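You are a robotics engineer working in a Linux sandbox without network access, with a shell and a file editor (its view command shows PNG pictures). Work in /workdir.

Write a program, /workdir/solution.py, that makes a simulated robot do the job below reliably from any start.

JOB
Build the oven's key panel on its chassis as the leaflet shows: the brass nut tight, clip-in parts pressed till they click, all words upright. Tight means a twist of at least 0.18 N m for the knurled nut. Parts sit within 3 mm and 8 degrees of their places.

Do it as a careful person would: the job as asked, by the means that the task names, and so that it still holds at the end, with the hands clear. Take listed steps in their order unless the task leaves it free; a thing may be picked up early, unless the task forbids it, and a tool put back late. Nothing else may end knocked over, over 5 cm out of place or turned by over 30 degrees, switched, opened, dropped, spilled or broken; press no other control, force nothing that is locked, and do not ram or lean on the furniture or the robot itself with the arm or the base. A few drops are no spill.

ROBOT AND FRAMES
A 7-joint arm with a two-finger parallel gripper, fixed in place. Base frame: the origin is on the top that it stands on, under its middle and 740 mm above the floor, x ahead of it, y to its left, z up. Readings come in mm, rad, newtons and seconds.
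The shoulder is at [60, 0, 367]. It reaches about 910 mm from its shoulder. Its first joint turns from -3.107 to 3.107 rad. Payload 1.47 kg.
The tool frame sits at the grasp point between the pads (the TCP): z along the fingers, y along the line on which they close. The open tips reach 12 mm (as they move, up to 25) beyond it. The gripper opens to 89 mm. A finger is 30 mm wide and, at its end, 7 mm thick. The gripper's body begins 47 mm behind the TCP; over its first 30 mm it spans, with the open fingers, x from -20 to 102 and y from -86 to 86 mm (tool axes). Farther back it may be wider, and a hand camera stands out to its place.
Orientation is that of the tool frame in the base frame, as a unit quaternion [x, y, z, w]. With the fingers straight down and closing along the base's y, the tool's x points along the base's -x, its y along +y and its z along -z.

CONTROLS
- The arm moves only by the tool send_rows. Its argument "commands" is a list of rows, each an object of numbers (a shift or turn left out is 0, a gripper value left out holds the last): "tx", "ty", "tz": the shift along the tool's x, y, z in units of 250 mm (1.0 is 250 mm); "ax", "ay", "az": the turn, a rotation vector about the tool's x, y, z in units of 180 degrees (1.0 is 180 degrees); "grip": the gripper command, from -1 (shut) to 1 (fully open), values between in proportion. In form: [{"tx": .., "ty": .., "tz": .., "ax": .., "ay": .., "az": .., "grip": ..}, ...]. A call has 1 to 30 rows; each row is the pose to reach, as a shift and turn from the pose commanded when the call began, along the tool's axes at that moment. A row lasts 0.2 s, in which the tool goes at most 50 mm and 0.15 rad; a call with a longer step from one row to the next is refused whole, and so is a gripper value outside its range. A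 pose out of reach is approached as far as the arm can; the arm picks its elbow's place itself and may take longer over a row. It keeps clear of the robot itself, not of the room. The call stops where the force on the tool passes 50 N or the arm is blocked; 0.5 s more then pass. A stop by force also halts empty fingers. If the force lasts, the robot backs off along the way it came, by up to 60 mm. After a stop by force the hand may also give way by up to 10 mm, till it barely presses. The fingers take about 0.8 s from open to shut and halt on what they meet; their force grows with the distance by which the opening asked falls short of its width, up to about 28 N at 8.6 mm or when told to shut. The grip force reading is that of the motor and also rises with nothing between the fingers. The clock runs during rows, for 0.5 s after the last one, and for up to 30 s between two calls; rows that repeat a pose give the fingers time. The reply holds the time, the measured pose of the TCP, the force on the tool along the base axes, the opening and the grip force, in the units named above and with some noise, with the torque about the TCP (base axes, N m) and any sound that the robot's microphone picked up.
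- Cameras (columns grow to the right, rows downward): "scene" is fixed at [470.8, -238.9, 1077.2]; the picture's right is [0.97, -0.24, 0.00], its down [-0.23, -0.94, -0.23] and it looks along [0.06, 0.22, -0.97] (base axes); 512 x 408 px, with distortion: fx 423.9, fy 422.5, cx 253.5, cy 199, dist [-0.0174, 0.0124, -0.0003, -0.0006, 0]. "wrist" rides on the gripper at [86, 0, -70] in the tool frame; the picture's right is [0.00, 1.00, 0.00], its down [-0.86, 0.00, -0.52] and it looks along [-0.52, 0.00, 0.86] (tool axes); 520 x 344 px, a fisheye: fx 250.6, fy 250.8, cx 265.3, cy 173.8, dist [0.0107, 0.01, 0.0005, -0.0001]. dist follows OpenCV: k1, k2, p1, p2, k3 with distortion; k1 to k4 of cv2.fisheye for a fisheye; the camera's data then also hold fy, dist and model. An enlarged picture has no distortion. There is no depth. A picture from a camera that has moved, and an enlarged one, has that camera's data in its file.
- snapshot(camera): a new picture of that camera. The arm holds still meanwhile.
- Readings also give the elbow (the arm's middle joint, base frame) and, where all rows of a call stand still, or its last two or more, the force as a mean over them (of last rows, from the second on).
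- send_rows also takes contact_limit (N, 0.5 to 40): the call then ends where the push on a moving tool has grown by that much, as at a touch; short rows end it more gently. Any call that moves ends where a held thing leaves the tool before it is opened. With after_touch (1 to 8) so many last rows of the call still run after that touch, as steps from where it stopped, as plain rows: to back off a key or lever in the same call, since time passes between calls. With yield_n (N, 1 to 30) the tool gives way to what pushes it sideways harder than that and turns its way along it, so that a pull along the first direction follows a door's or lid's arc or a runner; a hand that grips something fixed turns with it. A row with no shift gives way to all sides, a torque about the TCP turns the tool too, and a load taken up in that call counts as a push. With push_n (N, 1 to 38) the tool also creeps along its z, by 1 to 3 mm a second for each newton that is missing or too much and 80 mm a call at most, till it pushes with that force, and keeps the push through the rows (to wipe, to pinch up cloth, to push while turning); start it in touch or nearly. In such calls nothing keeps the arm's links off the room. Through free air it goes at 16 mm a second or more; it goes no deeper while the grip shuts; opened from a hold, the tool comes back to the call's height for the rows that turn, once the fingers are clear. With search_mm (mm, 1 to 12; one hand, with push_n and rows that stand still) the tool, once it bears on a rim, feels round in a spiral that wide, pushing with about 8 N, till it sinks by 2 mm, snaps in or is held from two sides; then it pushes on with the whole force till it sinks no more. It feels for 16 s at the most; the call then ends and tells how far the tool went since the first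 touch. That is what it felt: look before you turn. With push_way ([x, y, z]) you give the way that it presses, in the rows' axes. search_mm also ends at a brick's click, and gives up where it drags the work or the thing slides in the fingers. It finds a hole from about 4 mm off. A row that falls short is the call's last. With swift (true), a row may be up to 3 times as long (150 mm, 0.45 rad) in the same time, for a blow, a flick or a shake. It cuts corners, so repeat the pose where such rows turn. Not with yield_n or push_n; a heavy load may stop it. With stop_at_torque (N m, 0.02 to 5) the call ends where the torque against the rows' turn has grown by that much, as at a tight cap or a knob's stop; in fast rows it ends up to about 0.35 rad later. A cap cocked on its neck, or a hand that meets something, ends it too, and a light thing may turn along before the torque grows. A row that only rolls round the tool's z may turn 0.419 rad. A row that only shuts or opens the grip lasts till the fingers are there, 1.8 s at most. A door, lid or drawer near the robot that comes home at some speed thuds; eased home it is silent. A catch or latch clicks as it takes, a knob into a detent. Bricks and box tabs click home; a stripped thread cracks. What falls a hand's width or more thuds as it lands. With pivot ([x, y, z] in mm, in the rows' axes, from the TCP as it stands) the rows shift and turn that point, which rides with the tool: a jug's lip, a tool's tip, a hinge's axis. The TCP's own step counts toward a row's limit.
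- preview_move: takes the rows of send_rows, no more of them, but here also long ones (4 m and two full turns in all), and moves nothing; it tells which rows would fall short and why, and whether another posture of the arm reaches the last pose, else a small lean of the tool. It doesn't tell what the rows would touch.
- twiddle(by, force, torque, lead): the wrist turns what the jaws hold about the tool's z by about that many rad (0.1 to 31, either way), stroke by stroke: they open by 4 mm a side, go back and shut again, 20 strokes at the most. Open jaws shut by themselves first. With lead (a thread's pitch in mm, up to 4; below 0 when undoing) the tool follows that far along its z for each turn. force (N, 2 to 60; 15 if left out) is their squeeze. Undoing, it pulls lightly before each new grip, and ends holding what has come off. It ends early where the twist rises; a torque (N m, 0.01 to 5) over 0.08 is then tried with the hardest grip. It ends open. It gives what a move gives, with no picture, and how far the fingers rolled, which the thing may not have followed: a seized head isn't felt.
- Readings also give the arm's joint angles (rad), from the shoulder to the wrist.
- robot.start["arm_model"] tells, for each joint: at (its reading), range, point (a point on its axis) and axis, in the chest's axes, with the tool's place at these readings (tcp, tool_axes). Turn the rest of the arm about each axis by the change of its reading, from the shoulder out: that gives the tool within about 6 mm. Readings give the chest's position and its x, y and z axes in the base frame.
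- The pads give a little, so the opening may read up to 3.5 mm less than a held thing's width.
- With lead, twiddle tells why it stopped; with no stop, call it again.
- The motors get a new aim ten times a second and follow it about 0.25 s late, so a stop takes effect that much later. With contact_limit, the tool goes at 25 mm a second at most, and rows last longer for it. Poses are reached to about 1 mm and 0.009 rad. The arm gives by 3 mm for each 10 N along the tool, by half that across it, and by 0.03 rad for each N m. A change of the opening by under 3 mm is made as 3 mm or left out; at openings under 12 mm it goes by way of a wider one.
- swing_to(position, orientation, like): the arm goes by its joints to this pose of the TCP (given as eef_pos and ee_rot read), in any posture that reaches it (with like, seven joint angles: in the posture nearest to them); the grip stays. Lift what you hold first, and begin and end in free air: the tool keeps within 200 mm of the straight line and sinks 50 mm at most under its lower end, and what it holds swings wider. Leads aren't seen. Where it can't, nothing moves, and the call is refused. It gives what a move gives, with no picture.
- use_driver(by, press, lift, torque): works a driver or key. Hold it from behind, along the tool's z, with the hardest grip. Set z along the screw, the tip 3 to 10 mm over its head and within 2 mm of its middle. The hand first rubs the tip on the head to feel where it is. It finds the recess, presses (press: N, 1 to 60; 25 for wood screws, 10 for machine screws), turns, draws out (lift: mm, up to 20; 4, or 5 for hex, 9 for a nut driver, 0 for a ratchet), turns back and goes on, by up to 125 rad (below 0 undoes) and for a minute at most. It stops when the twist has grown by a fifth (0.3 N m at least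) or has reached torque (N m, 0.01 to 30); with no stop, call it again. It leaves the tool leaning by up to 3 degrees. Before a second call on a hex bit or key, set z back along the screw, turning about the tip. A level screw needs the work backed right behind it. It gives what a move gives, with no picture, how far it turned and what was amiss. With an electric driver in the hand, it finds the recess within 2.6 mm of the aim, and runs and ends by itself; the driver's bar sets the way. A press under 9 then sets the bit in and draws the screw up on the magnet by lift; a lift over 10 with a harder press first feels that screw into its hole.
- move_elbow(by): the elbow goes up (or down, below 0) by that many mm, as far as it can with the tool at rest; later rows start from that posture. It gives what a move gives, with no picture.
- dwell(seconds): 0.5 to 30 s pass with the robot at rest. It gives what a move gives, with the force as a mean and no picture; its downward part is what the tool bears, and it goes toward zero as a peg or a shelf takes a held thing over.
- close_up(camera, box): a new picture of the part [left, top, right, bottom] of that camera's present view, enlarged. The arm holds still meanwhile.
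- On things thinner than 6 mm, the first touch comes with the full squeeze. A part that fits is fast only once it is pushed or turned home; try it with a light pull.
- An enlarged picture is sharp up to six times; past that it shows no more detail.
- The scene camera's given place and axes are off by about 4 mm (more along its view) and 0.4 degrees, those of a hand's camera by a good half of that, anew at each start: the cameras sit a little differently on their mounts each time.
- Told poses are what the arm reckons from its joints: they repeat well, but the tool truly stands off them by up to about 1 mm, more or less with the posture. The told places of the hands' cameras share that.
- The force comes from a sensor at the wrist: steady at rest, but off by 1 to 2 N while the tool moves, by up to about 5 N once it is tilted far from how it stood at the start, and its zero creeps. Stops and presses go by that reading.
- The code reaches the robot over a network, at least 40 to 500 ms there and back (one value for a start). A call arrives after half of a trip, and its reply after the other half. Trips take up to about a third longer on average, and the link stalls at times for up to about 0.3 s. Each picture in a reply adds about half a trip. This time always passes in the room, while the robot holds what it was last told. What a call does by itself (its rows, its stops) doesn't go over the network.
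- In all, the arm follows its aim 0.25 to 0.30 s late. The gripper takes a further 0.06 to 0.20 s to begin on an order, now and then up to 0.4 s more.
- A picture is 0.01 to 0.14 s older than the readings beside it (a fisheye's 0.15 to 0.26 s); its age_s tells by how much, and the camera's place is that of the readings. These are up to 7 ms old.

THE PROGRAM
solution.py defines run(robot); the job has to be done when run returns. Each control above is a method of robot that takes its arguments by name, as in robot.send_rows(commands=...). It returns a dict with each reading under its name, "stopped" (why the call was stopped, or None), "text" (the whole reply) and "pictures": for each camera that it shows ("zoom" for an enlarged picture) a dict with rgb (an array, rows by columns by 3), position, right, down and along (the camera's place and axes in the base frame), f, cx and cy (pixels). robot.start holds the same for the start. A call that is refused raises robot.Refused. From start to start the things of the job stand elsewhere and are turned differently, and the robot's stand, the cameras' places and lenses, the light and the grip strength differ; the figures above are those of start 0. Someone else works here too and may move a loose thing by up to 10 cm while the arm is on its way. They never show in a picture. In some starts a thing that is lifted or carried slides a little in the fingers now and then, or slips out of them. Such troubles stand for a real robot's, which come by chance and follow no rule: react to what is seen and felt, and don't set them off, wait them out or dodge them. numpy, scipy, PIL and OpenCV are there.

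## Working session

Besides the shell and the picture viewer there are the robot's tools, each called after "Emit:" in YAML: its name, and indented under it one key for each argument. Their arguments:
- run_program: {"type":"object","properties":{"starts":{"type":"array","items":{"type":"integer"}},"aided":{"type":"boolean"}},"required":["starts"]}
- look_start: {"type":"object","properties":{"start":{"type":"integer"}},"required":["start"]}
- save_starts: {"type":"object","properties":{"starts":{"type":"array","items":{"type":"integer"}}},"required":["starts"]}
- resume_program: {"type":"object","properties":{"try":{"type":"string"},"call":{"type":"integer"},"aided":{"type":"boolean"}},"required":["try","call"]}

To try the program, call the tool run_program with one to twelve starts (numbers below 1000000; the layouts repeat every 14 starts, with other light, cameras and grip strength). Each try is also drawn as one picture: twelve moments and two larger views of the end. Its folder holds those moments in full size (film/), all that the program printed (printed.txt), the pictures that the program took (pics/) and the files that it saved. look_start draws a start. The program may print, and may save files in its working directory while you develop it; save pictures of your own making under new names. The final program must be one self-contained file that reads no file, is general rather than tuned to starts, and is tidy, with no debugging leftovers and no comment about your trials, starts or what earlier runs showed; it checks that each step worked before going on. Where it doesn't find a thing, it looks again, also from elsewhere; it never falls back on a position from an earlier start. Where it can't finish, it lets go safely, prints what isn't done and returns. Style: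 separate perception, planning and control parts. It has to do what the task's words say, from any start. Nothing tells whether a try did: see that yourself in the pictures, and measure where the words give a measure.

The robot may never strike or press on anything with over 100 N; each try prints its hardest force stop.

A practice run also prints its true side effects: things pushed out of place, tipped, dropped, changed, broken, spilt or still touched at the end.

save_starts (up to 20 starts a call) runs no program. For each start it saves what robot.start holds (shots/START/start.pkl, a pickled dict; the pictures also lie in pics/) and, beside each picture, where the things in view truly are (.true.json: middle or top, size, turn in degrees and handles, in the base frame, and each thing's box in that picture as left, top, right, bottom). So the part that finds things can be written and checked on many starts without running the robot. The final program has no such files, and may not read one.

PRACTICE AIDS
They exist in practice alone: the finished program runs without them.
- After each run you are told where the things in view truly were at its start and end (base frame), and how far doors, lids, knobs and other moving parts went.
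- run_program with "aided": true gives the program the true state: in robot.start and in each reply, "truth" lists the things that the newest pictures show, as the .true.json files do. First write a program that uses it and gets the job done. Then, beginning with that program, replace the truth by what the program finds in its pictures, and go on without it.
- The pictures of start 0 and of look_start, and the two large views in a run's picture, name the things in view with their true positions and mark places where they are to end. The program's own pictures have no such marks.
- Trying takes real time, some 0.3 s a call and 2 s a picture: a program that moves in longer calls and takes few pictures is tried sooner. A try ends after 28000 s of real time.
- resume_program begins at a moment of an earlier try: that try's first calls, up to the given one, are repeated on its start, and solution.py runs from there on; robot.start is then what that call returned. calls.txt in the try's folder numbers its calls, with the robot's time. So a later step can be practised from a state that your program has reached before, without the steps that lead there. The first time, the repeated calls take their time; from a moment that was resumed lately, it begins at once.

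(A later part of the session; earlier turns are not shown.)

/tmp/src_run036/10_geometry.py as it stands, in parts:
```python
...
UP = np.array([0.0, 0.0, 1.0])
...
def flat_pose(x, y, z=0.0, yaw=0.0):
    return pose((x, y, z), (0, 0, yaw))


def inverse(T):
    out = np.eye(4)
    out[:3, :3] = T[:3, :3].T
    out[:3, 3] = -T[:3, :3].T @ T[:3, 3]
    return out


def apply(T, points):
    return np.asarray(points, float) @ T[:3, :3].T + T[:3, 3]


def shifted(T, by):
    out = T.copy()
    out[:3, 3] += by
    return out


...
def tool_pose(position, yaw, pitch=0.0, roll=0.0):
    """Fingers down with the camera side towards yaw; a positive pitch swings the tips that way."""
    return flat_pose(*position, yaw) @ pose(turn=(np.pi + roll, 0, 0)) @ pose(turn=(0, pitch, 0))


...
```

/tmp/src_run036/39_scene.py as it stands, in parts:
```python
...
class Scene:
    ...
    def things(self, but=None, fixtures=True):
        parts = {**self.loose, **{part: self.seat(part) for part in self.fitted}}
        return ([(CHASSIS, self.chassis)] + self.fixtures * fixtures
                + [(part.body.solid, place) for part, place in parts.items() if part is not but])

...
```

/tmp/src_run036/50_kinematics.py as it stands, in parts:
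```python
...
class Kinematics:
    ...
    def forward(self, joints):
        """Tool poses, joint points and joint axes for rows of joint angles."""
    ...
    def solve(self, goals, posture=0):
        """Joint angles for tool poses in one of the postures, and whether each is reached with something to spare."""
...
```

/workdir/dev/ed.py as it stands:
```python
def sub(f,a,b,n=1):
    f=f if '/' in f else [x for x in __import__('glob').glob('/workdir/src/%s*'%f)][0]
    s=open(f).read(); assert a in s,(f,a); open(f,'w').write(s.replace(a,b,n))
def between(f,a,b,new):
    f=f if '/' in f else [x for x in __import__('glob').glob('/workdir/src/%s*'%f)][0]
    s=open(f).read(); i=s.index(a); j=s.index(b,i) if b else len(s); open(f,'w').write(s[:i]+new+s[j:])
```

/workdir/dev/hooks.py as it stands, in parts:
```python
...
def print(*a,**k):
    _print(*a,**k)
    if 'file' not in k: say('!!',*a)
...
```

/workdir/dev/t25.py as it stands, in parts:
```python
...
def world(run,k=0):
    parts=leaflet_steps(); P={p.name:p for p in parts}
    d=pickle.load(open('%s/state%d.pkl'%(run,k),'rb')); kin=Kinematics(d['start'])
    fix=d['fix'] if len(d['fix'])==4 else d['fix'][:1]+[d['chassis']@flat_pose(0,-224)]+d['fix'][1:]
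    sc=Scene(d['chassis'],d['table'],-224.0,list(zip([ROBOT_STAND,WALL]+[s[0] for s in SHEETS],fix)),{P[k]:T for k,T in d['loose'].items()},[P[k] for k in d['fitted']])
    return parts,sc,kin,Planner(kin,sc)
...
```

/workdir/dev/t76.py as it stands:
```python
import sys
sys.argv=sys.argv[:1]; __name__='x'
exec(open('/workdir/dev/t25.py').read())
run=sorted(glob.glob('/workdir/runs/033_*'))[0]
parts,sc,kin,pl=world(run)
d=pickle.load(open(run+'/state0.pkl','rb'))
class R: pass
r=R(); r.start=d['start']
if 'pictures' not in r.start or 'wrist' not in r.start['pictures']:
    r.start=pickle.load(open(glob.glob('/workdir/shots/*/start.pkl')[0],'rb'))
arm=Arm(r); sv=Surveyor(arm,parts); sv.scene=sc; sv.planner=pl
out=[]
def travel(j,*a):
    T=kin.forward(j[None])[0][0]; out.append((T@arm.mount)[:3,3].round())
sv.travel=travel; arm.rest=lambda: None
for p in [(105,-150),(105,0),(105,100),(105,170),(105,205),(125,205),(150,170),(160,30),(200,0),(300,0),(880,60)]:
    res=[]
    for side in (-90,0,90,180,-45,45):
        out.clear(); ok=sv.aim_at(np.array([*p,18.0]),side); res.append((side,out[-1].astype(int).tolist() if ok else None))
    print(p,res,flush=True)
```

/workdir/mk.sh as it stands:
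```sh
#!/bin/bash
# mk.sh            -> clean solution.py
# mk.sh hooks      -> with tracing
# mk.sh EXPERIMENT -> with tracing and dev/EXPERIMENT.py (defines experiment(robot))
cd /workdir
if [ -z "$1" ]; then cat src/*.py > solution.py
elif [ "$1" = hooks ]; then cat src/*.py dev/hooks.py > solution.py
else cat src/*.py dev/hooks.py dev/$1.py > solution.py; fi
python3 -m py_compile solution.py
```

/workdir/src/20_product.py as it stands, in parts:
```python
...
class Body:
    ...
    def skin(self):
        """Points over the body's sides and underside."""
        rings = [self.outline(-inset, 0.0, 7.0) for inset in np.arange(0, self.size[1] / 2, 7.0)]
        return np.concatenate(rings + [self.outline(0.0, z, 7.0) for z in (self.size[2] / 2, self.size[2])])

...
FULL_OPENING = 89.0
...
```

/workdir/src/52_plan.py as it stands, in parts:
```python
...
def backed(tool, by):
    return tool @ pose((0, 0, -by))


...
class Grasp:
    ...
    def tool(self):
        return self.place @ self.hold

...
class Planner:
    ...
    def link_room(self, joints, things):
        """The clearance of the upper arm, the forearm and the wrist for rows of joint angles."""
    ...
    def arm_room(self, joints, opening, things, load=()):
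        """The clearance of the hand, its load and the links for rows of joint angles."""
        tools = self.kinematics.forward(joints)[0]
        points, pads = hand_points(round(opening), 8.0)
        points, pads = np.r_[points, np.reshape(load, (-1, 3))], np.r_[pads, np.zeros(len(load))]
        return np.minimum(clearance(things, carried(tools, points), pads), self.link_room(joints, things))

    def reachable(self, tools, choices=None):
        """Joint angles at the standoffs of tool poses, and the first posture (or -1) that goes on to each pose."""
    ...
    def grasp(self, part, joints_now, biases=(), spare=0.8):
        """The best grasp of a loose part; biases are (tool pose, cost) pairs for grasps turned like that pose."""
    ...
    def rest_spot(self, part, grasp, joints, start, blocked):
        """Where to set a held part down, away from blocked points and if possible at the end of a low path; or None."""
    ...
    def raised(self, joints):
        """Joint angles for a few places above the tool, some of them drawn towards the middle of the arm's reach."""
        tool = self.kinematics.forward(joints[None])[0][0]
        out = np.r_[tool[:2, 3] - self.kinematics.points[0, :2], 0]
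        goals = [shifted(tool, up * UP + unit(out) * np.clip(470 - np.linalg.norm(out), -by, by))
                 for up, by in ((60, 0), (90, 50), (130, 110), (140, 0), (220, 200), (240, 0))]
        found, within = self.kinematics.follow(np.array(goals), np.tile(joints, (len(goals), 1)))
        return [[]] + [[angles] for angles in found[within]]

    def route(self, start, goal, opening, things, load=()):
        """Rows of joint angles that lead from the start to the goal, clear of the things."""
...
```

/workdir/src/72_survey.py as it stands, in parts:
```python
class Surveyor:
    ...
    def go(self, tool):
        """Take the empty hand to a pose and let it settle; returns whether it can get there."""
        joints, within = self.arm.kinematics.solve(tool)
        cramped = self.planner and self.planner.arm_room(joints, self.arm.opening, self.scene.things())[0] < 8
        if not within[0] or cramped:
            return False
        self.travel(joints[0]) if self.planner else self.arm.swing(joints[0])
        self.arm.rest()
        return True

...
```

```bash
cd /workdir; grep -n "STOP\|DEEP\|trial\|!!" runs/040_start96/trace.txt | cut -c1-260; echo; n=$(grep -n "hand on the robot" runs/040_start96/trace.txt | head -1 | cut -d: -f1); sed -n "$((n-30)),$((n+25))p" runs/040_start96/trace.txt | cut -c1-220
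```

```text
58:== trial knurled nut
69:DEEP knurled nut 119.0 170 -166.0908399328251
78: 71 send_rows stash/feel t=146.2 p=[129.7, 172.6, 28.2] F=[0.3, -0.1, 1.0] T=[0.02, -0.04, 0.01] o=25.2 g=28 STOP 
117:105 swing_to  travel/swing t=213.6 p=[163.5, 215.5, 116.3] F=[-0.7, 1.1, 0.0] T=[-0.03, -0.03, 0.0] o=36.0 g=1 STOP ['stops so far: 1', "stopped: the arm was blocked (hand on the robot's body); the commanded pose is now the measured one"]
118:!! knurled nut: the arm was stopped on its way: the arm was blocked (hand on the robot's body); the commanded pose is now the measured one
131:114 send_rows set_down/feel t=247.2 p=[384.5, 150.3, 28.4] F=[-0.1, 0.0, 0.9] T=[-0.02, 0.0, 0.03] o=26.1 g=28 STOP ['stops so far: 1']
135:!! knurled nut out: True
136:== trial display cover
147:DEEP display cover 110.0 130 -164.00153478376083
154:130 send_rows stash/feel t=281.1 p=[139.6, 138.4, 25.8] F=[-0.2, 0.0, 1.1] T=[0.01, 0.0, 0.03] o=44.1 g=28 STOP ['stops so far: 1']
298:259 send_rows set_down/feel t=611.6 p=[679.1, 30.9, 26.2] F=[-0.2, 0.2, 0.8] T=[-0.02, -0.06, -0.06] o=44.1 g=28 STOP ['stops so far: 1']
302:!! display cover out: True
303:== trial purple cap
315:DEEP purple cap 112.0 110 -170.6997955942928
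320:274 send_rows stash/feel t=636.9 p=[131.4, 113.4, 26.7] F=[-0.6, 0.2, 1.6] T=[-0.01, -0.12, 0.04] o=13.9 g=28 STOP ['stops so far: 1']
367:312 send_rows set_down/feel t=743.8 p=[441.9, -65.2, 26.4] F=[-0.2, 0.2, 1.4] T=[-0.06, -0.04, -0.01] o=13.9 g=28 STOP ['stops so far: 1']
371:!! purple cap out: True

 79 close_up #24 scan_round/scan knurled nut
  scan_round knurled nut None
 80 swing_to  travel/swing t=165.7 p=[198.8, 169.9, 132.4] F=[-0.1, 0.1, 0.1] T=[0.01, -0.01, 0.01] o=88.7 g=0 
 81 dwell     go/rest t=166.8 p=[199.0, 170.0, 132.5] F=[-0.1, 0.1, 0.0] T=[0.0, -0.02, 0.01] o=88.7 g=0 
 82 close_up #25 look_for/hunt knurled nut
 83 swing_to  travel/swing t=170.9 p=[262.4, 146.4, 115.8] F=[-0.1, -0.1, 0.0] T=[0.02, -0.02, -0.01] o=88.7 g=0 
 84 dwell     go/rest t=172.1 p=[262.3, 146.6, 115.8] F=[-0.2, 0.0, 0.1] T=[0.0, -0.03, 0.0] o=88.7 g=0 
 85 close_up #26 look_for/hunt knurled nut
 86 swing_to  travel/swing t=176.9 p=[226.2, 90.4, 115.8] F=[0.2, 0.1, -0.1] T=[0.01, 0.02, 0.03] o=88.7 g=0 
 87 dwell     go/rest t=178.1 p=[226.3, 90.4, 115.8] F=[0.2, 0.0, 0.0] T=[0.01, 0.02, 0.03] o=88.7 g=0 
 88 close_up #27 look_for/hunt knurled nut
 89 swing_to  travel/swing t=179.9 p=[222.4, 147.2, 132.2] F=[-0.1, 0.1, 0.0] T=[-0.01, -0.01, 0.0] o=88.7 g=0 
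 90 dwell     go/rest t=181.1 p=[222.4, 147.0, 132.1] F=[-0.1, 0.1, 0.0] T=[-0.01, -0.01, 0.0] o=88.7 g=0 
 91 close_up #28 look_for/hunt knurled nut
  hunt knurled nut 4 at [199.73 147.13  18.  ] q 0.72 True centre [119.16 169.88   4.5 ] up [ 0.  0. -1.]
 92 swing_to  travel/swing t=192.0 p=[181.9, 169.4, 115.9] F=[-0.2, -0.1, 0.0] T=[0.01, -0.03, 0.0] o=88.7 g=0 
 93 dwell     go/rest t=193.2 p=[181.8, 169.5, 115.9] F=[0.0, 0.0, -0.1] T=[0.01, -0.01, -0.01] o=88.7 g=0 
 94 close_up #29 hunt/hunt knurled nut
 95 swing_to  travel/swing t=194.9 p=[146.0, 227.0, 115.9] F=[-0.1, 0.3, 0.1] T=[-0.04, -0.01, 0.01] o=88.7 g=0 
 96 dwell     go/rest t=196.0 p=[146.0, 226.7, 115.7] F=[-0.1, 0.3, 0.1] T=[-0.03, -0.01, 0.01] o=88.7 g=0 
 97 close_up #30 hunt/hunt knurled nut
 98 swing_to  travel/swing t=197.9 p=[239.9, 125.6, 169.5] F=[-0.3, 0.2, -0.2] T=[-0.03, -0.02, 0.0] o=88.7 g=0 
 99 dwell     go/rest t=199.1 p=[240.0, 125.7, 169.5] F=[-0.1, 0.4, 0.0] T=[-0.05, -0.01, 0.02] o=88.7 g=0 
100 close_up #31 hunt/hunt knurled nut
101 swing_to  travel/swing t=201.1 p=[163.5, 214.5, 116.0] F=[-0.3, 0.4, -0.2] T=[-0.06, -0.02, 0.02] o=88.7 g=0 
102 dwell     go/rest t=202.2 p=[163.6, 214.2, 116.1] F=[-0.1, 0.2, -0.1] T=[-0.03, -0.01, 0.01] o=88.7 g=0 
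103 close_up #32 hunt/hunt knurled nut
  hunt knurled nut 4 at [119.16 169.88  18.  ] q 0.62 True centre [119.39 170.     4.5 ] up [ 0.  0. -1.]
look_for knurled nut [119.39 170.     0.  ] up [ 0. -0.  1.] True
104 send_rows put_aside/take t=212.6 p=[163.5, 215.3, 116.3] F=[-1.5, 2.5, 0.2] T=[0.02, 0.0, -0.05] o=36.5 g=1 
105 swing_to  travel/swing t=213.6 p=[163.5, 215.5, 116.3] F=[-0.7, 1.1, 0.0] T=[-0.03, -0.03, 0.0] o=36.0 g=1 STOP ['stops so far: 1', "stopped: the arm was blocked (hand on the robot's body); the commanded pose is now 
!! knurled nut: the arm was stopped on its way: the arm was blocked (hand on the robot's body); the commanded pose is now the measured one
106 send_rows persist/withdraw t=215.1 p=[163.3, 215.0, 191.5] F=[-0.2, 0.3, -0.1] T=[-0.04, -0.03, 0.02] o=35.7 g=0 ['stops so far: 1']
107 swing_to  travel/swing t=223.4 p=[187.6, 170.1, 73.7] F=[-0.3, 0.2, 0.2] T=[0.0, -0.04, 0.03] o=35.7 g=0 ['stops so far: 1']
108 send_rows put_aside/take t=224.9 p=[149.3, 169.5, 45.3] F=[0.0, 0.1, 0.3] T=[-0.01, -0.02, 0.02] o=35.7 g=0 ['stops so far: 1']
  twist 0 pitch 53 (25.5, 25.5) at [119.39 170.     0.  ]
grasp knurled nut direct False cost 23.5 open 35.5 [-0.28  0.63  0.7   2.49  0.    1.   -2.64]
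109 send_rows take/close_on t=227.1 p=[127.7, 170.1, 28.4] F=[0.0, 0.1, 0.1] T=[0.0, 0.0, 0.02] o=35.7 g=0 ['stops so far: 1']
110 send_rows take/close_on t=228.4 p=[127.8, 170.0, 28.5] F=[0.0, -0.2, 0.5] T=[0.0, -0.02, 0.01] o=26.1 g=28 ['stops so far: 1']
111 send_rows take/close_on t=229.5 p=[140.3, 170.1, 37.9] F=[-0.1, 0.3, -0.2] T=[-0.02, -0.02, 0.03] o=26.1 g=27 ['stops so far: 1']
  carry None [-0.22  0.74  0.65  2.59 -0.05  0.8  -2.6 ]
112 send_rows carry/withdraw t=238.8 p=[199.7, 170.0, 83.3] F=[0.0, 0.2, -0.1] T=[-0.01, -0.03, 0.02] o=26.1 g=29 ['stops so far: 1']
  carry (14, '186 mm', 'top 55') [-0.31  0.63  0.73  2.46 -0.01  1.05 -2.63]
113 send_rows set_down/carry t=243.2 p=[384.0, 150.1, 58.5] F=[0.1, 0.3, -0.4] T=[0.0, 0.0, 0.03] o=26.1 g=28 ['stops so far: 1']
114 send_rows set_down/feel t=247.2 p=[384.5, 150.3, 28.4] F=[-0.1, 0.0, 0.9] T=[-0.02, 0.0, 0.03] o=26.1 g=28 STOP ['stops so far: 1']
  >> touch [-119.83   85.48  -31.7 ] [-0.2 -0.3  1.3] []
115 send_rows put_aside/set_down t=248.6 p=[384.5, 150.3, 28.4] F=[-0.1, 0.2, 0.3] T=[-0.03, -0.04, 0.02] o=34.8 g=0 ['stops so far: 1']
116 send_rows put_aside/set_down t=250.1 p=[414.9, 98.1, 73.8] F=[0.2, 0.2, 0.0] T=[0.0, 0.01, 0.04] o=34.8 g=0 ['stops so far: 1']
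!! knurled nut out: True
== trial display cover
117 swing_to  travel/swing t=257.6 p=[277.5, 317.1, 208.6] F=[-0.3, 0.4, 0.1] T=[0.02, -0.03, -0.01] o=34.8 g=0 ['stops so far: 1']
118 swing_to  travel/swing t=258.9 p=[277.5, 316.6, 68.1] F=[-0.4, 0.3, -0.1] T=[0.01, -0.05, 0.01] o=34.8 g=0 ['stops so far: 1']
119 send_rows forced_take/take t=260.4 p=[310.6, 289.8, 45.6] F=[-0.3, 0.5, 0.2] T=[0.02, -0.03, -0.02] o=53.6 g=0 ['stops so far: 1']
120 close_up #33 take/sight display cover
  sight display cover  q 0.85 True [-0.21 -0.35] 0.0 at [354.05 255.23  -0.02]
  twist 0 pitch 62 (44, 44) at [354.05 255.23  -0.02]
```

```bash
cd /workdir; sed -n '/== trial knurled/,/== trial display/p' runs/040_start98/trace.txt | cut -c1-200
```

```text
== trial knurled nut
 72 send_rows forced_take/take t=162.4 p=[743.6, -76.0, 354.0] F=[0.0, 0.8, 0.1] T=[-0.13, 0.02, -0.05] o=35.6 g=0 
 73 swing_to  travel/swing t=165.6 p=[733.7, -135.1, 62.2] F=[0.3, 2.4, 2.0] T=[-0.41, 0.14, -0.18] o=35.6 g=0 
 74 send_rows forced_take/take t=167.0 p=[755.4, -97.7, 39.6] F=[0.2, 2.1, 2.0] T=[-0.38, 0.13, -0.17] o=35.6 g=0 
 75 close_up #31 take/sight knurled nut
  sight knurled nut  q 0.66 True [ 0.28 -1.29] -0.0 at [773.12 -69.17   0.03]
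  twist 0 pitch 62 (25.5, 25.5) at [773.12 -69.17   0.03]
grasp knurled nut direct False cost 24.4 open 35.5 [-0.48  1.26  0.    1.08  1.23  1.21 -2.27]
 76 send_rows take/close_on t=169.3 p=[767.4, -78.5, 26.6] F=[0.3, 2.4, 2.0] T=[-0.41, 0.15, -0.18] o=35.6 g=0 
 77 send_rows take/close_on t=170.6 p=[767.5, -78.6, 26.9] F=[0.4, 2.4, 2.5] T=[-0.41, 0.16, -0.17] o=25.1 g=28 
 78 send_rows take/close_on t=171.6 p=[767.6, -78.4, 41.3] F=[0.4, 1.8, 1.5] T=[-0.35, 0.15, -0.12] o=25.1 g=28 
DEEP knurled nut 118.0 205 170.32246568570056
 79 send_rows stash/withdraw t=173.7 p=[767.1, -78.6, 116.4] F=[0.7, 2.3, 1.3] T=[-0.35, 0.15, -0.13] o=25.1 g=28 
 80 swing_to  travel/swing t=176.0 p=[193.5, 192.0, 122.5] F=[-1.3, -1.9, 1.9] T=[0.11, -0.33, -0.31] o=25.1 g=28 
 81 swing_to  travel/swing t=177.0 p=[193.8, 192.3, 62.2] F=[-1.7, -2.7, 1.8] T=[0.15, -0.33, -0.38] o=25.1 g=29 
 82 send_rows experiment/stash t=179.2 p=[128.8, 203.1, 29.2] F=[-1.3, -1.9, 2.0] T=[0.1, -0.36, -0.3] o=25.1 g=28 
 83 send_rows stash/feel t=180.4 p=[128.8, 203.2, 27.6] F=[-1.0, -2.1, 2.8] T=[0.1, -0.32, -0.32] o=25.1 g=28 STOP 
  >> touch [-430.98  231.58  -30.78] [ 0.3 -0.2  0.8] []
 84 send_rows experiment/stash t=181.4 p=[128.8, 203.2, 27.6] F=[-1.2, -2.1, 2.2] T=[0.1, -0.33, -0.33] o=34.3 g=0 
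 85 send_rows experiment/stash t=182.7 p=[194.4, 192.4, 63.2] F=[-1.0, -2.0, 2.0] T=[0.12, -0.28, -0.33] o=34.3 g=0 
 86 swing_to  travel/swing t=186.4 p=[408.0, -0.4, 335.2] F=[-0.1, 0.7, 0.0] T=[-0.11, -0.01, -0.02] o=34.3 g=0 
 87 dwell     go/rest t=187.4 p=[408.1, -0.4, 335.1] F=[0.0, 0.4, -0.3] T=[-0.07, 0.01, -0.01] o=34.3 g=0 
 88 send_rows look_for/look_for t=188.8 p=[408.1, -0.4, 335.0] F=[0.0, 0.5, -0.1] T=[-0.09, 0.02, -0.01] o=88.4 g=0 
 89 swing_to  travel/swing t=190.7 p=[244.2, 233.3, 349.4] F=[0.0, -0.4, 0.0] T=[0.06, 0.02, 0.02] o=88.4 g=0 
 90 dwell     go/rest t=191.7 p=[244.3, 233.2, 349.3] F=[0.0, -0.3, -0.2] T=[0.05, 0.03, 0.01] o=88.4 g=0 
 91 close_up #32 scan_round/scan knurled nut
  scan_round knurled nut ('q 0.42', True, array([117.4 , 205.97]))
 92 swing_to  travel/swing t=199.9 p=[187.7, 227.5, 133.4] F=[-0.3, 0.2, -0.1] T=[-0.03, -0.01, 0.0] o=88.4 g=0 
 93 dwell     go/rest t=200.9 p=[187.8, 227.9, 133.8] F=[-0.2, 0.1, 0.1] T=[-0.02, 0.01, 0.01] o=88.4 g=0 
 94 close_up #33 look_for/hunt knurled nut
 95 swing_to  travel/swing t=204.2 p=[224.1, 233.7, 128.2] F=[-0.1, -0.3, 0.0] T=[0.03, 0.03, -0.01] o=88.4 g=0 
 96 dwell     go/rest t=205.2 p=[224.0, 233.5, 128.0] F=[-0.1, -0.3, 0.1] T=[0.03, 0.01, 0.0] o=88.4 g=0 
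 97 close_up #34 look_for/hunt knurled nut
 98 swing_to  travel/swing t=206.6 p=[224.1, 233.5, 187.3] F=[-0.1, -0.4, -0.1] T=[0.04, 0.02, -0.01] o=88.4 g=0 
 99 swing_to  travel/swing t=208.7 p=[187.0, 269.9, 188.0] F=[-0.3, 0.1, 0.0] T=[-0.02, -0.02, 0.01] o=88.4 g=0 
100 swing_to  travel/swing t=209.8 p=[186.7, 269.8, 128.4] F=[-0.3, -0.2, 0.1] T=[0.01, -0.01, 0.01] o=88.4 g=0 
101 dwell     go/rest t=210.9 p=[186.6, 269.8, 128.4] F=[-0.2, 0.1, 0.1] T=[-0.02, -0.01, 0.0] o=88.4 g=0 
102 close_up #35 look_for/hunt knurled nut
103 swing_to  travel/swing t=212.8 p=[153.7, 247.9, 128.0] F=[-0.4, 0.4, -0.1] T=[-0.07, -0.03, 0.01] o=88.4 g=0 
104 dwell     go/rest t=213.9 p=[153.8, 248.2, 128.0] F=[-0.3, 0.2, -0.2] T=[-0.05, -0.02, 0.0] o=88.4 g=0 
105 close_up #36 look_for/hunt knurled nut
  hunt knurled nut 4 at [187.16 233.17  18.  ] q 0.66 True centre [117.59 205.2    4.5 ] up [-0. -0. -1.]
106 swing_to  travel/swing t=222.4 p=[179.6, 205.6, 115.5] F=[-0.3, -0.8, -0.1] T=[0.12, 0.0, -0.04] o=88.4 g=0 
107 dwell     go/rest t=223.5 p=[179.5, 205.6, 115.5] F=[-0.3, -0.9, 0.1] T=[0.14, -0.01, -0.04] o=88.4 g=0 
108 close_up #37 hunt/hunt knurled nut
109 swing_to  travel/swing t=225.2 p=[117.0, 241.9, 127.8] F=[-0.1, -0.2, -0.2] T=[0.04, 0.02, -0.01] o=88.4 g=0 
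110 dwell     go/rest t=226.2 p=[117.3, 242.0, 127.8] F=[0.0, -0.3, -0.1] T=[0.05, 0.02, 0.0] o=88.4 g=0 
111 close_up #38 hunt/hunt knurled nut
112 swing_to  travel/swing t=228.1 p=[238.6, 161.5, 169.0] F=[-0.1, -1.2, 0.1] T=[0.16, 0.01, -0.05] o=88.4 g=0 
113 dwell     go/rest t=229.2 p=[238.8, 161.7, 169.0] F=[-0.3, -1.0, 0.4] T=[0.14, -0.03, -0.05] o=88.4 g=0 
114 close_up #39 hunt/hunt knurled nut
115 swing_to  travel/swing t=230.9 p=[143.4, 231.8, 128.1] F=[0.0, -0.3, -0.2] T=[0.03, 0.03, 0.0] o=88.4 g=0 
116 dwell     go/rest t=231.9 p=[143.6, 231.5, 127.9] F=[-0.1, -0.4, -0.1] T=[0.05, 0.01, 0.0] o=88.4 g=0 
117 close_up #40 hunt/hunt knurled nut
  hunt knurled nut 4 at [117.59 205.2   18.  ] q 0.65 True centre [118.02 205.4    4.5 ] up [-0. -0. -1.]
look_for knurled nut [118.02 205.4    0.  ] up [-0. -0.  1.] True
118 send_rows put_aside/take t=241.8 p=[143.5, 231.4, 127.7] F=[-0.2, -0.3, 0.3] T=[0.05, 0.01, 0.02] o=35.3 g=0 
119 swing_to  travel/swing t=243.1 p=[160.6, 278.6, 217.4] F=[-0.5, -0.2, 0.0] T=[0.02, -0.04, 0.01] o=35.3 g=0 
120 swing_to  travel/swing t=247.5 p=[118.5, 264.1, 82.9] F=[-2.4, 0.3, 0.3] T=[0.0, -0.18, 0.22] o=35.3 g=0 
121 send_rows put_aside/take t=248.9 p=[117.6, 230.1, 49.0] F=[-2.1, 0.2, 0.3] T=[0.01, -0.15, 0.2] o=35.3 g=0 
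  twist 0 pitch 45 (25.5, 25.5) at [118.02 205.4    0.  ]
grasp knurled nut direct False cost 16.7 open 35.5 [ 0.72  0.65  0.7   2.23 -0.48  1.29 -2.87]
122 send_rows take/close_on t=250.7 p=[118.2, 211.4, 30.0] F=[-2.4, 0.3, -0.2] T=[-0.04, -0.18, 0.24] o=35.3 g=0 
123 send_rows take/close_on t=251.9 p=[118.2, 211.4, 30.0] F=[-2.3, 0.1, -0.3] T=[-0.04, -0.18, 0.24] o=25.7 g=28 
124 send_rows take/close_on t=252.9 p=[118.1, 221.4, 41.3] F=[-2.2, 0.3, -0.4] T=[-0.05, -0.15, 0.19] o=25.7 g=28 
  carry None [ 0.69  0.71  0.65  2.34 -0.59  1.15 -2.81]
125 send_rows carry/withdraw t=261.0 p=[118.2, 274.8, 94.1] F=[-1.9, 0.2, -0.1] T=[0.0, -0.14, 0.19] o=25.7 g=28 
  carry None [ 0.7   0.66  0.74  2.19 -0.48  1.33 -2.87]
126 send_rows carry/withdraw t=263.5 p=[118.1, 275.0, 169.0] F=[-2.1, 0.0, -0.1] T=[0.02, -0.14, 0.19] o=25.7 g=28 
!! knurled nut: no clear way was found
  carry None [ 0.61  0.45  0.86  2.21 -0.35  1.47 -2.96]
  carry None [ 0.61  0.45  0.86  2.21 -0.35  1.47 -2.96]
!! knurled nut: no clear way was found
  carry None [ 0.61  0.45  0.86  2.21 -0.35  1.47 -2.96]
  carry None [ 0.61  0.45  0.86  2.21 -0.35  1.47 -2.96]
!! knurled nut: no clear way was found
  carry None [ 0.61  0.45  0.86  2.21 -0.35  1.47 -2.96]
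  carry None [ 0.61  0.45  0.86  2.21 -0.35  1.47 -2.96]
!! knurled nut: no clear way was found
  carry None [ 0.61  0.45  0.86  2.21 -0.35  1.47 -2.96]
  carry None [ 0.61  0.45  0.86  2.21 -0.35  1.47 -2.96]
127 send_rows give_up/feel t=300.1 p=[118.0, 274.8, 108.7] F=[-2.1, -0.1, -0.6] T=[-0.02, -0.15, 0.2] o=25.7 g=28 
128 send_rows give_up/feel t=306.7 p=[117.8, 274.9, 49.6] F=[-2.0, -0.4, -0.3] T=[0.03, -0.14, 0.2] o=25.7 g=28 
129 send_rows give_up/feel t=309.6 p=[118.2, 275.1, 29.7] F=[-2.0, 0.0, 0.7] T=[-0.01, -0.14, 0.21] o=25.7 g=28 STOP 
  >> touch [-430.62  295.71  -31.8 ] [0.1 0.  0.8] []
130 send_rows persist/give_up t=311.2 p=[118.2, 275.1, 29.7] F=[-1.9, 0.1, 0.2] T=[-0.01, -0.12, 0.19] o=29.7 g=0 
!! knurled nut out: False
== trial display cover
```

```bash
cd /workdir; export OMP_NUM_THREADS=1; cat src/50*.py; cat > dev/t77.py <<'E'
import sys
sys.argv=sys.argv[:1]; __name__='x'
exec(open('/workdir/dev/t25.py').read())
np.set_printoptions(precision=2,suppress=True,linewidth=200)
parts,sc,kin,pl=world('/workdir/runs/033_start98'); p=[q for q in parts if q.name=='knurled nut'][0]
sc.loose[p]=flat_pose(118.02,205.4,0,0)
g=pl.grasp(p,np.array([0.6,0.5,0.7,2.2,0,1.0,-2.0])); print(g.joints,g.tool[:3,3]); sc.loose.pop(p)
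j=np.array([0.61,0.45,0.86,2.21,-0.35,1.47,-2.96]); T=kin.forward(j[None])[0][0]; print(T[:3,3])
spot=pl.rest_spot(p,g,j,T@inverse(g.hold),[]); goal=shifted(spot@g.landing[0],30*UP)
(j2,),(po,)=pl.reachable([backed(goal@g.hold,-30)]); print(spot[:3,3],j2,po)
print('raised',pl.raised(j)); load=apply(inverse(g.hold),p.body.skin())
print(pl.route(j,j2,25.7,sc.things(p),load))
for a,b in ((j,j2),):
    path=np.linspace(a,b,30); print(pl.arm_room(path,25.7,sc.things(p),load)); print(kin.forward(path)[0][:,2,3])
E
time python3 dev/t77.py
```

```text
# =============================================================================
# Planning: what the arm reaches, what the hand would meet, and how to take a part
# =============================================================================

class Kinematics:
    """The arm's joints, from the model that the robot gives at the start."""

    # Joint angles to start from, the joint that keeps its angle, and how near to the robot and how far it is of use.
    # The first posture has the elbow up. Two turn the wrist outward, which lets the hand come close to the robot's
    # stand, two swing the elbow aside, and the last stretches the arm out with a straight wrist.
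    POSTURES = [((0, 0.4, 0, 2.0, 0, 0.8, 0), 2, (0, 1000)),
                ((0, 0.4, 0, 2.9, 2.5, 0.1, 0), 4, (0, 330)), ((0, 0.4, 0, 2.9, -2.5, 0.1, 0), 4, (0, 330)),
                ((0, 0.4, 0.7, 2.0, 0, 0.8, 0), 2, (0, 760)), ((0, 0.4, -0.7, 2.0, 0, 0.8, 0), 2, (0, 760)),
                ((0, 1.3, 0, 1.1, 0, 0.0, 0), 4, (760, 1000))]

    def __init__(self, start):
        model = start["arm_model"]
        chest = pose(start["chest position"])
        chest[:3, :3] = np.transpose(start["chest axes"])
        self.zero, self.limits = np.array(model["at"]), np.array(model["range"])
        self.points, self.axes = apply(chest, model["point"]), unit(model["axis"]) @ chest[:3, :3].T
        self.tool = pose(apply(chest, model["tcp"]))
        self.tool[:3, :3] = chest[:3, :3] @ Rotation.from_matrix(np.transpose(model["tool_axes"])).as_matrix()

    def forward(self, joints):
        """Tool poses, joint points and joint axes for rows of joint angles."""
        T = np.tile(np.eye(4), (len(joints), 1, 1))
        points, axes = [], []
        for point, axis, angle in zip(self.points, self.axes, (joints - self.zero).T):
            points.append(T[:, :3, :3] @ point + T[:, :3, 3])
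            axes.append(T[:, :3, :3] @ axis)
            step = np.tile(np.eye(4), (len(joints), 1, 1))
            step[:, :3, :3] = Rotation.from_rotvec(angle[:, None] * axis).as_matrix()
            step[:, :3, 3] = point - step[:, :3, :3] @ point
            T = T @ step
        return T @ self.tool, np.stack(points, 1), np.stack(axes, 1)

    def solve(self, goals, posture=0):
        """Joint angles for tool poses in one of the postures, and whether each is reached with something to spare."""
        goals = np.reshape(goals, (-1, 4, 4))
        wrist = goals[:, :3, 3] - 200 * goals[:, :3, 2] - self.points[0]
        seed, kept, _ = self.POSTURES[posture]
        joints = np.tile(np.array(seed, float), (len(goals), 1))
        azimuth = np.arctan2(wrist[:, 1], wrist[:, 0])
        joints[:, 0] = azimuth - 0.7 * joints[:, 2]
        joints[:, 6] = wrap(azimuth - joints[:, 4] - np.arctan2(goals[:, 1, 1], goals[:, 0, 1]) + np.pi / 2)
        joints, within = self.follow(goals, joints, kept)
        return joints, within & (np.abs(joints[:, 1] - seed[1]) < (0.6 if kept == 4 else 1.6))

    def follow(self, goals, joints, kept=None):
        """Like solve, but from given joint angles."""
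        joints, free = joints.copy(), np.arange(7) != kept
        for _ in range(30):
            tools, points, axes = self.forward(joints)
            turn = Rotation.from_matrix(goals[:, :3, :3] @ tools[:, :3, :3].transpose(0, 2, 1)).as_rotvec()
            miss = np.c_[goals[:, :3, 3] - tools[:, :3, 3], 300 * turn]
            if np.abs(miss).max() < 0.05:
                break
            slopes = np.concatenate([np.cross(axes, tools[:, None, :3, 3] - points), 300 * axes], 2)[:, free]
            damped = slopes @ slopes.transpose(0, 2, 1) + 100 * np.eye(free.sum())
            step = np.linalg.solve(damped, slopes @ miss[..., None])[..., 0]
            joints[:, free] += step / np.maximum(np.abs(step).max(1, keepdims=True) / 0.5, 1)
        joints[:, 6] = wrap(joints[:, 6])
        shoulder, elbow, wrist = points[:, 1], points[:, 3], points[:, 5]
        length = lambda v: np.linalg.norm(v, axis=1)
        spare = length(elbow - shoulder) + length(wrist - elbow) - length(wrist - shoulder)
        within = ((joints > self.limits[:, 0] + 0.08) & (joints < self.limits[:, 1] - 0.08)).all(1)
        return joints, within & (length(miss) < 1.0) & (spare > 5)

    def trace(self, path, joints):
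        """Joint angles along a path of tool poses, each step with the least motion; None where the arm can't follow."""
        rows = [joints]
        for goal in path:
            (angles,), (within,) = self.follow(goal[None], rows[-1][None])
            if not within or np.abs(angles - rows[-1]).max() > 0.6:
                return None
            rows.append(angles)
        return np.array(rows[1:])
[ 0.72  0.65  0.7   2.23 -0.48  1.29 -2.87] [118.02 211.32  30.19]
[119.87 273.53 169.19]
[398.81 148.65   0.  ] [ 0.1   0.66  0.    1.92  0.45  1.27 -2.81] 0
raised [[]]
None
[  1.65   2.67   4.61   7.45  11.2   12.    -2.12 -11.89 -13.4  -27.52 -39.92 -39.22 -32.96 -33.57 -36.03 -31.75 -24.68 -17.38 -15.83  -9.97  -3.17   4.57  12.    12.    12.    12.    12.    12.
  12.    12.  ]
[169.19 166.57 163.98 161.4  158.84 156.27 153.7  151.12 148.53 145.92 143.28 140.62 137.93 135.21 132.47 129.7  126.91 124.11 121.28 118.46 115.63 112.81 110.02 107.25 104.52 101.85  99.25  96.73
  94.31  92.01]
real	0m8.431s
user	0m8.264s
sys	0m0.106s
```

```bash
cd /workdir; export OMP_NUM_THREADS=1; python3 - <<'E'
exec(open('dev/ed.py').read())
sub('52','''        return [[]] + [[angles] for angles in found[within]]
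''','''        # With a joint at its limit the hand can't keep its turn; opening the elbow still takes it out and up.
        unbent = joints - np.outer((0.2, 0.4, 0.6), np.arange(7) == 3)
        return [[]] + [[angles] for angles in (found[within] if within.sum() > 1 else (*found[within], *unbent))]
''')
sub('72','''        cramped = self.planner and self.planner.arm_room(joints, self.arm.opening, self.scene.things())[0] < 8
''','''        cramped = self.planner and any(self.planner.arm_room(joints, opening, self.scene.things())[0] < 8
                                       for opening in (FULL_OPENING, FULL_OPENING / 2, 0))
''')
sub('72','''        """Take the empty hand to a pose and let it settle; returns whether it can get there."""
''','''        """Take the empty hand to a pose where the fingers are free to move; returns whether it can get there."""
''')
E
./mk.sh; python3 dev/t77.py | head -12; python3 dev/t76.py
```

```text
[ 0.72  0.65  0.7   2.23 -0.48  1.29 -2.87] [118.02 211.32  30.19]
[119.87 273.53 169.19]
[398.81 148.65   0.  ] [ 0.1   0.66  0.    1.92  0.45  1.27 -2.81] 0
raised [[], [array([ 0.61,  0.45,  0.86,  2.01, -0.35,  1.47, -2.96])], [array([ 0.61,  0.45,  0.86,  1.81, -0.35,  1.47, -2.96])], [array([ 0.61,  0.45,  0.86,  1.61, -0.35,  1.47, -2.96])]]
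None
[  1.65   2.67   4.61   7.45  11.2   12.    -2.12 -11.89 -13.4  -27.52 -39.92 -39.22 -32.96 -33.57 -36.03 -31.75 -24.68 -17.38 -15.83  -9.97  -3.17   4.57  12.    12.    12.    12.    12.    12.
  12.    12.  ]
[169.19 166.57 163.98 161.4  158.84 156.27 153.7  151.12 148.53 145.92 143.28 140.62 137.93 135.21 132.47 129.7  126.91 124.11 121.28 118.46 115.63 112.81 110.02 107.25 104.52 101.85  99.25  96.73
  94.31  92.01]
(105, -150) [(-90, [105, -317, 153]), (0, [256, -221, 153]), (90, [121, -117, 316]), (180, [72, -134, 316]), (-45, [223, -269, 153]), (45, [114, -125, 231])]
(105, 0) [(-90, None), (0, [408, -1, 263]), (90, None), (180, None), (-45, [319, -215, 263]), (45, [320, 214, 263])]
(105, 100) [(-90, None), (0, [338, 99, 206]), (90, None), (180, None), (-45, [319, -115, 263]), (45, [270, 265, 206])]
(105, 170) [(-90, None), (0, [338, 169, 206]), (90, [106, 403, 206]), (180, None), (-45, [324, 90, 206]), (45, [270, 335, 206])]
(105, 205) [(-90, None), (0, [338, 204, 206]), (90, [105, 335, 189]), (180, None), (-45, [324, 125, 206]), (45, [224, 323, 153])]
(125, 205) [(-90, None), (0, [292, 205, 153]), (90, [125, 335, 189]), (180, None), (-45, [344, 125, 206]), (45, [244, 323, 153])]
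(150, 170) [(-90, [149, 133, 316]), (0, [317, 170, 153]), (90, [151, 351, 257]), (180, [202, 170, 227]), (-45, [176, 143, 316]), (45, [269, 288, 153])]
(160, 30) [(-90, [159, 102, 309]), (0, [393, 29, 206]), (90, [191, -35, 309]), (180, None), (-45, [325, -135, 206]), (45, [325, 195, 206])]
(200, 0) [(-90, [199, 72, 309]), (0, [367, 0, 153]), (90, [201, -72, 309]), (180, None), (-45, [318, -119, 153]), (45, [319, 118, 153])]
(300, 0) [(-90, [354, -118, 189]), (0, [430, 0, 189]), (90, [355, 117, 189]), (180, [230, -32, 219]), (-45, [391, -92, 189]), (45, [392, 91, 189])]
(880, 60) [(-90, None), (0, [907, 60, 231]), (90, None), (180, [728, -10, 153]), (-45, [905, 51, 231]), (45, [905, 69, 231])]
```

```bash
cd /workdir; export OMP_NUM_THREADS=1; cat >> dev/t77.py <<'E'
th=sc.things(p); mid=kin.solve(tool_pose(apply(sc.chassis,(0,-60,280)),0.0))[0][0]
print('start: hand',[ (i,round(float(pl.arm_room(j[None],25.7,[t],load)[0]),1),round(float(pl.link_room(j[None],[t])[0]),1)) for i,t in enumerate(th)][:5])
for d in ([0,0,0,-.6,0,0,0],[0,-.4,0,0,0,0,0],[0,-.4,0,-.4,0,0,0],[0,0,0,0,0,-.5,0],[0,0,0,-.6,0,.5,0]):
    b=j+d; print(d,kin.forward(b[None])[0][0][:3,3])
    for x,y in ((j,b),(b,mid),(b,j2)): print('   ',pl.arm_room(np.linspace(x,y,14),25.7,th,load))
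print(kin.limits.T)
E
python3 dev/t77.py | tail -26
```

```text
  12.    12.  ]
[169.19 166.57 163.98 161.4  158.84 156.27 153.7  151.12 148.53 145.92 143.28 140.62 137.93 135.21 132.47 129.7  126.91 124.11 121.28 118.46 115.63 112.81 110.02 107.25 104.52 101.85  99.25  96.73
  94.31  92.01]
start: hand [(0, 12.0, 12.0), (1, 12.0, 12.0), (2, 1.6, 1.6), (3, 12.0, 12.0), (4, 12.0, 12.0)]
[0, 0, 0, -0.6, 0, 0, 0] [205.68 489.27 317.84]
    [   1.65   -8.04  -17.12  -25.59  -33.42  -40.6   -51.3   -53.65  -60.59  -70.23  -79.06  -87.09  -94.28 -100.63]
    [-100.63  -81.85  -57.74  -53.5    -9.79    7.16   12.     12.     12.     12.     12.     12.     12.     12.  ]
    [-100.63  -85.91  -66.96  -53.6   -43.96  -48.74  -46.    -39.47  -27.88   -6.69   12.     12.     12.     12.  ]
[0, -0.4, 0, 0, 0, 0, 0] [169.63 308.31 264.94]
    [ 1.65  2.25  3.01  3.92  4.99  6.21  7.57  9.09 10.75 12.   12.   12.   12.   12.  ]
    [12.   11.75 12.   12.   12.   12.   12.   12.   12.   12.   12.   12.   12.   12.  ]
    [ 12.    12.    12.    12.    -1.07 -12.55  -9.44  -5.     3.31  12.    12.    12.    12.    12.  ]
[0, -0.4, 0, -0.4, 0, 0, 0] [187.89 438.81 395.27]
    [  1.65  -4.13  -9.2  -13.54 -17.12 -19.92 -26.59 -33.03 -38.48 -42.9  -46.27 -48.57 -49.79 -51.68]
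    [-51.68 -53.68 -44.06 -20.33  12.    12.    12.    12.    12.    12.    12.    12.    12.    12.  ]
    [-51.68 -51.59 -46.96 -35.93 -18.53  -9.8   -6.2   -5.66  -0.12  12.    12.    12.    12.    12.  ]
[0, 0, 0, 0, 0, -0.5, 0] [100.21 396.46 140.3 ]
    [  1.65   1.65   1.65   1.65   1.65   1.65   1.65   1.16  -2.69  -6.42 -10.01 -13.46 -16.76 -19.92]
    [-19.92 -31.04 -28.17 -17.21 -41.1  -48.38 -16.1    1.9   12.    12.    12.    12.    12.    12.  ]
    [-19.92 -23.58 -20.63 -15.53 -47.97 -63.13 -53.78 -50.58 -39.13 -16.6    8.86  12.    12.    12.  ]
[0, 0, 0, -0.6, 0, 0.5, 0] [201.14 363.51 340.05]
    [  1.65  -8.04 -17.12 -25.59 -33.42 -40.6  -47.1  -52.93 -58.05 -62.48 -66.18 -69.16 -71.41 -72.93]
    [-72.93 -54.87 -43.61 -17.59  12.    12.    12.    12.    12.    12.    12.    12.    12.    12.  ]
    [-72.93 -62.34 -47.06 -33.29 -14.57  -3.69 -18.81 -14.96  -5.67   7.37  12.    12.    12.    12.  ]
[[-3.05 -2.02 -3.05 -0.05 -3.05 -1.66 -3.05]
 [ 3.05  2.06  3.05  3.16  3.05  3.11  3.05]]
```

```bash
cd /workdir; export OMP_NUM_THREADS=1; python3 - <<'E'
exec(open('dev/ed.py').read())
between('52','        # With a joint at its limit the hand','\n    def route','''        # With a joint at its limit the hand can't keep its turn; the shoulder or the elbow alone still takes it up.
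        tipped = [joints - by * (np.arange(7) == joint) for joint, by in ((1, 0.2), (1, 0.4), (3, 0.4))]
        return [[]] + [[angles] for angles in list(found[within]) + tipped * (within.sum() < 2)]
''')
E
./mk.sh; grep -n "def raised" -A14 src/52*; python3 dev/t77.py | head -9
```

```text
393:    def raised(self, joints):
394-        """Joint angles for a few places above the tool, some of them drawn towards the middle of the arm's reach."""
395-        tool = self.kinematics.forward(joints[None])[0][0]
396-        out = np.r_[tool[:2, 3] - self.kinematics.points[0, :2], 0]
397-        goals = [shifted(tool, up * UP + unit(out) * np.clip(470 - np.linalg.norm(out), -by, by))
398-                 for up, by in ((60, 0), (90, 50), (130, 110), (140, 0), (220, 200), (240, 0))]
399-        found, within = self.kinematics.follow(np.array(goals), np.tile(joints, (len(goals), 1)))
400-        # With a joint at its limit the hand can't keep its turn; the shoulder or the elbow alone still takes it up.
401-        tipped = [joints - by * (np.arange(7) == joint) for joint, by in ((1, 0.2), (1, 0.4), (3, 0.4))]
402-        return [[]] + [[angles] for angles in list(found[within]) + tipped * (within.sum() < 2)]
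403-
404-    def route(self, start, goal, opening, things, load=()):
405-        """Rows of joint angles that lead from the start to the goal, clear of the things."""
406-        middle = list(self.kinematics.solve(tool_pose(apply(self.scene.chassis, (0, -60, 280)), 0.0))[0])
407-        ways = [first + between + last
[ 0.72  0.65  0.7   2.23 -0.48  1.29 -2.87] [118.02 211.32  30.19]
[119.87 273.53 169.19]
[398.81 148.65   0.  ] [ 0.1   0.66  0.    1.92  0.45  1.27 -2.81] 0Traceback (most recent call last):
  File "/workdir/dev/t77.py", line 11, in <module>
    print('raised',pl.raised(j)); load=apply(inverse(g.hold),p.body.skin())
                   ~~~~~~~~~^^^
  File "/workdir/src/52_plan.py", line 402, in raised
    return [[]] + [[angles] for angles in list(found[within]) + tipped * (within.sum() < 2)]
                                                                ~~~~~~~^~~~~~~~~~~~~~~~~~~~
TypeError: can't multiply sequence by non-int of type 'numpy.bool'
```

```bash
cd /workdir; export OMP_NUM_THREADS=1; python3 - <<'E'
exec(open('dev/ed.py').read())
sub('52','''list(found[within]) + tipped * (within.sum() < 2)]''','''[*found[within], *(tipped if within.sum() < 2 else ())]]''')
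E
./mk.sh; python3 dev/t77.py | head -9; grep -n "\] \* (\|\* (.* [<>=]" src/*.py | cut -c1-170
```

```text
[ 0.72  0.65  0.7   2.23 -0.48  1.29 -2.87] [118.02 211.32  30.19]
[119.87 273.53 169.19]
[398.81 148.65   0.  ] [ 0.1   0.66  0.    1.92  0.45  1.27 -2.81] 0
raised [[], [array([ 0.61,  0.25,  0.86,  2.21, -0.35,  1.47, -2.96])], [array([ 0.61,  0.05,  0.86,  2.21, -0.35,  1.47, -2.96])], [array([ 0.61,  0.45,  0.86,  1.81, -0.35,  1.47, -2.96])]]
[[ 0.61  0.25  0.86  2.21 -0.35  1.47 -2.96]
 [ 0.09  0.37 -0.01  1.91  0.42  1.55 -2.7 ]
 [ 0.1   0.66  0.    1.92  0.45  1.27 -2.81]]
[  1.65   2.67   4.61   7.45  11.2   12.    -2.12 -11.89 -13.4  -27.52 -39.92 -39.22 -32.96 -33.57 -36.03 -31.75 -24.68 -17.38 -15.83  -9.97  -3.17   4.57  12.    12.    12.    12.    12.    12.
  12.    12.  ]
src/10_geometry.py:233:                                  unit(out - along), 0.4 * (z1 - z0) / count, 0.0, weight * (spread > 0.9), tone])
src/10_geometry.py:243:        weight = weight * (facing.max(1) > 0.15) * (np.abs((tangent * view).sum(1)) < 0.93)
src/10_geometry.py:245:        points = points + bevel[:, None] * (np.where(outline[:, None], out, unit(face1 + face2)) - face1 - face2)
src/30_view.py:75:        normal = unit(span[:, ::-1] * (1, -1))
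src/32_fit.py:78:    along = np.maximum(grain[..., 0] * (x * x - y * y) + grain[..., 1] * 2 * x * y, 0)
src/38_fallen.py:30:        edges = edges.pick(np.searchsorted(share, share[-1] * (np.arange(count) + 0.5) / count))
src/38_fallen.py:95:        joint += 0.04 * (level[:, None] & (np.abs(lift) < step)) - (lift < -step)
src/38_fallen.py:116:        quality -= max(place[2, 2] * (bore - 0.45), 0)
src/38_fallen.py:127:    return Sighting(part, place, quality + 0.5 * (min(best, 0.8) - 0.5), best > 0.58)
src/52_plan.py:47:    return flat_pose(0, 0, 0, np.pi * (frame[0, 0] < -0.5))
src/52_plan.py:107:        cost += 12 * (pitch > 55 or abs(offset) > 16)    # a last resort, as for a part under the robot's plate
src/52_plan.py:122:        if (lean or twist) and abs(lean) * (span + 10) < body.size[2] - 7 and span < FULL_OPENING - 4:
src/52_plan.py:158:    face = face[np.all([body.solid.gap(face + np.eye(3)[axis] * by * (width / 2 - 0.3)) < 0 for by in (-1, 1)], axis=0)]
src/52_plan.py:206:        forearm = wrist + axes[:, 4] * ((elbow - wrist) * axes[:, 4]).sum(1, keepdims=True)
src/52_plan.py:266:            grasp.cost += cost * (np.vdot(tool[:3, :3], grasp.tool[:3, :3]) > 1 + 2 * np.cos(0.2))
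src/52_plan.py:320:        spots = (spot for spot in self.rest_spots(part, grasp, start[:3, 3] * (1, 1, 0))
src/52_plan.py:341:        vias = np.r_[apply(self.scene.chassis, vias), [(start + goal) / 2]] * (1, 1, 0)
src/52_plan.py:351:            costs = costs + 1000 * (np.linalg.norm(vias - via, axis=1) < 55)
src/52_plan.py:401:        tipped = [joints - by * (np.arange(7) == joint) for joint, by in ((1, 0.2), (1, 0.4), (3, 0.4))]
src/74_fit.py:343:        for other in self.scene.fitted * (pops > self.pops):
```

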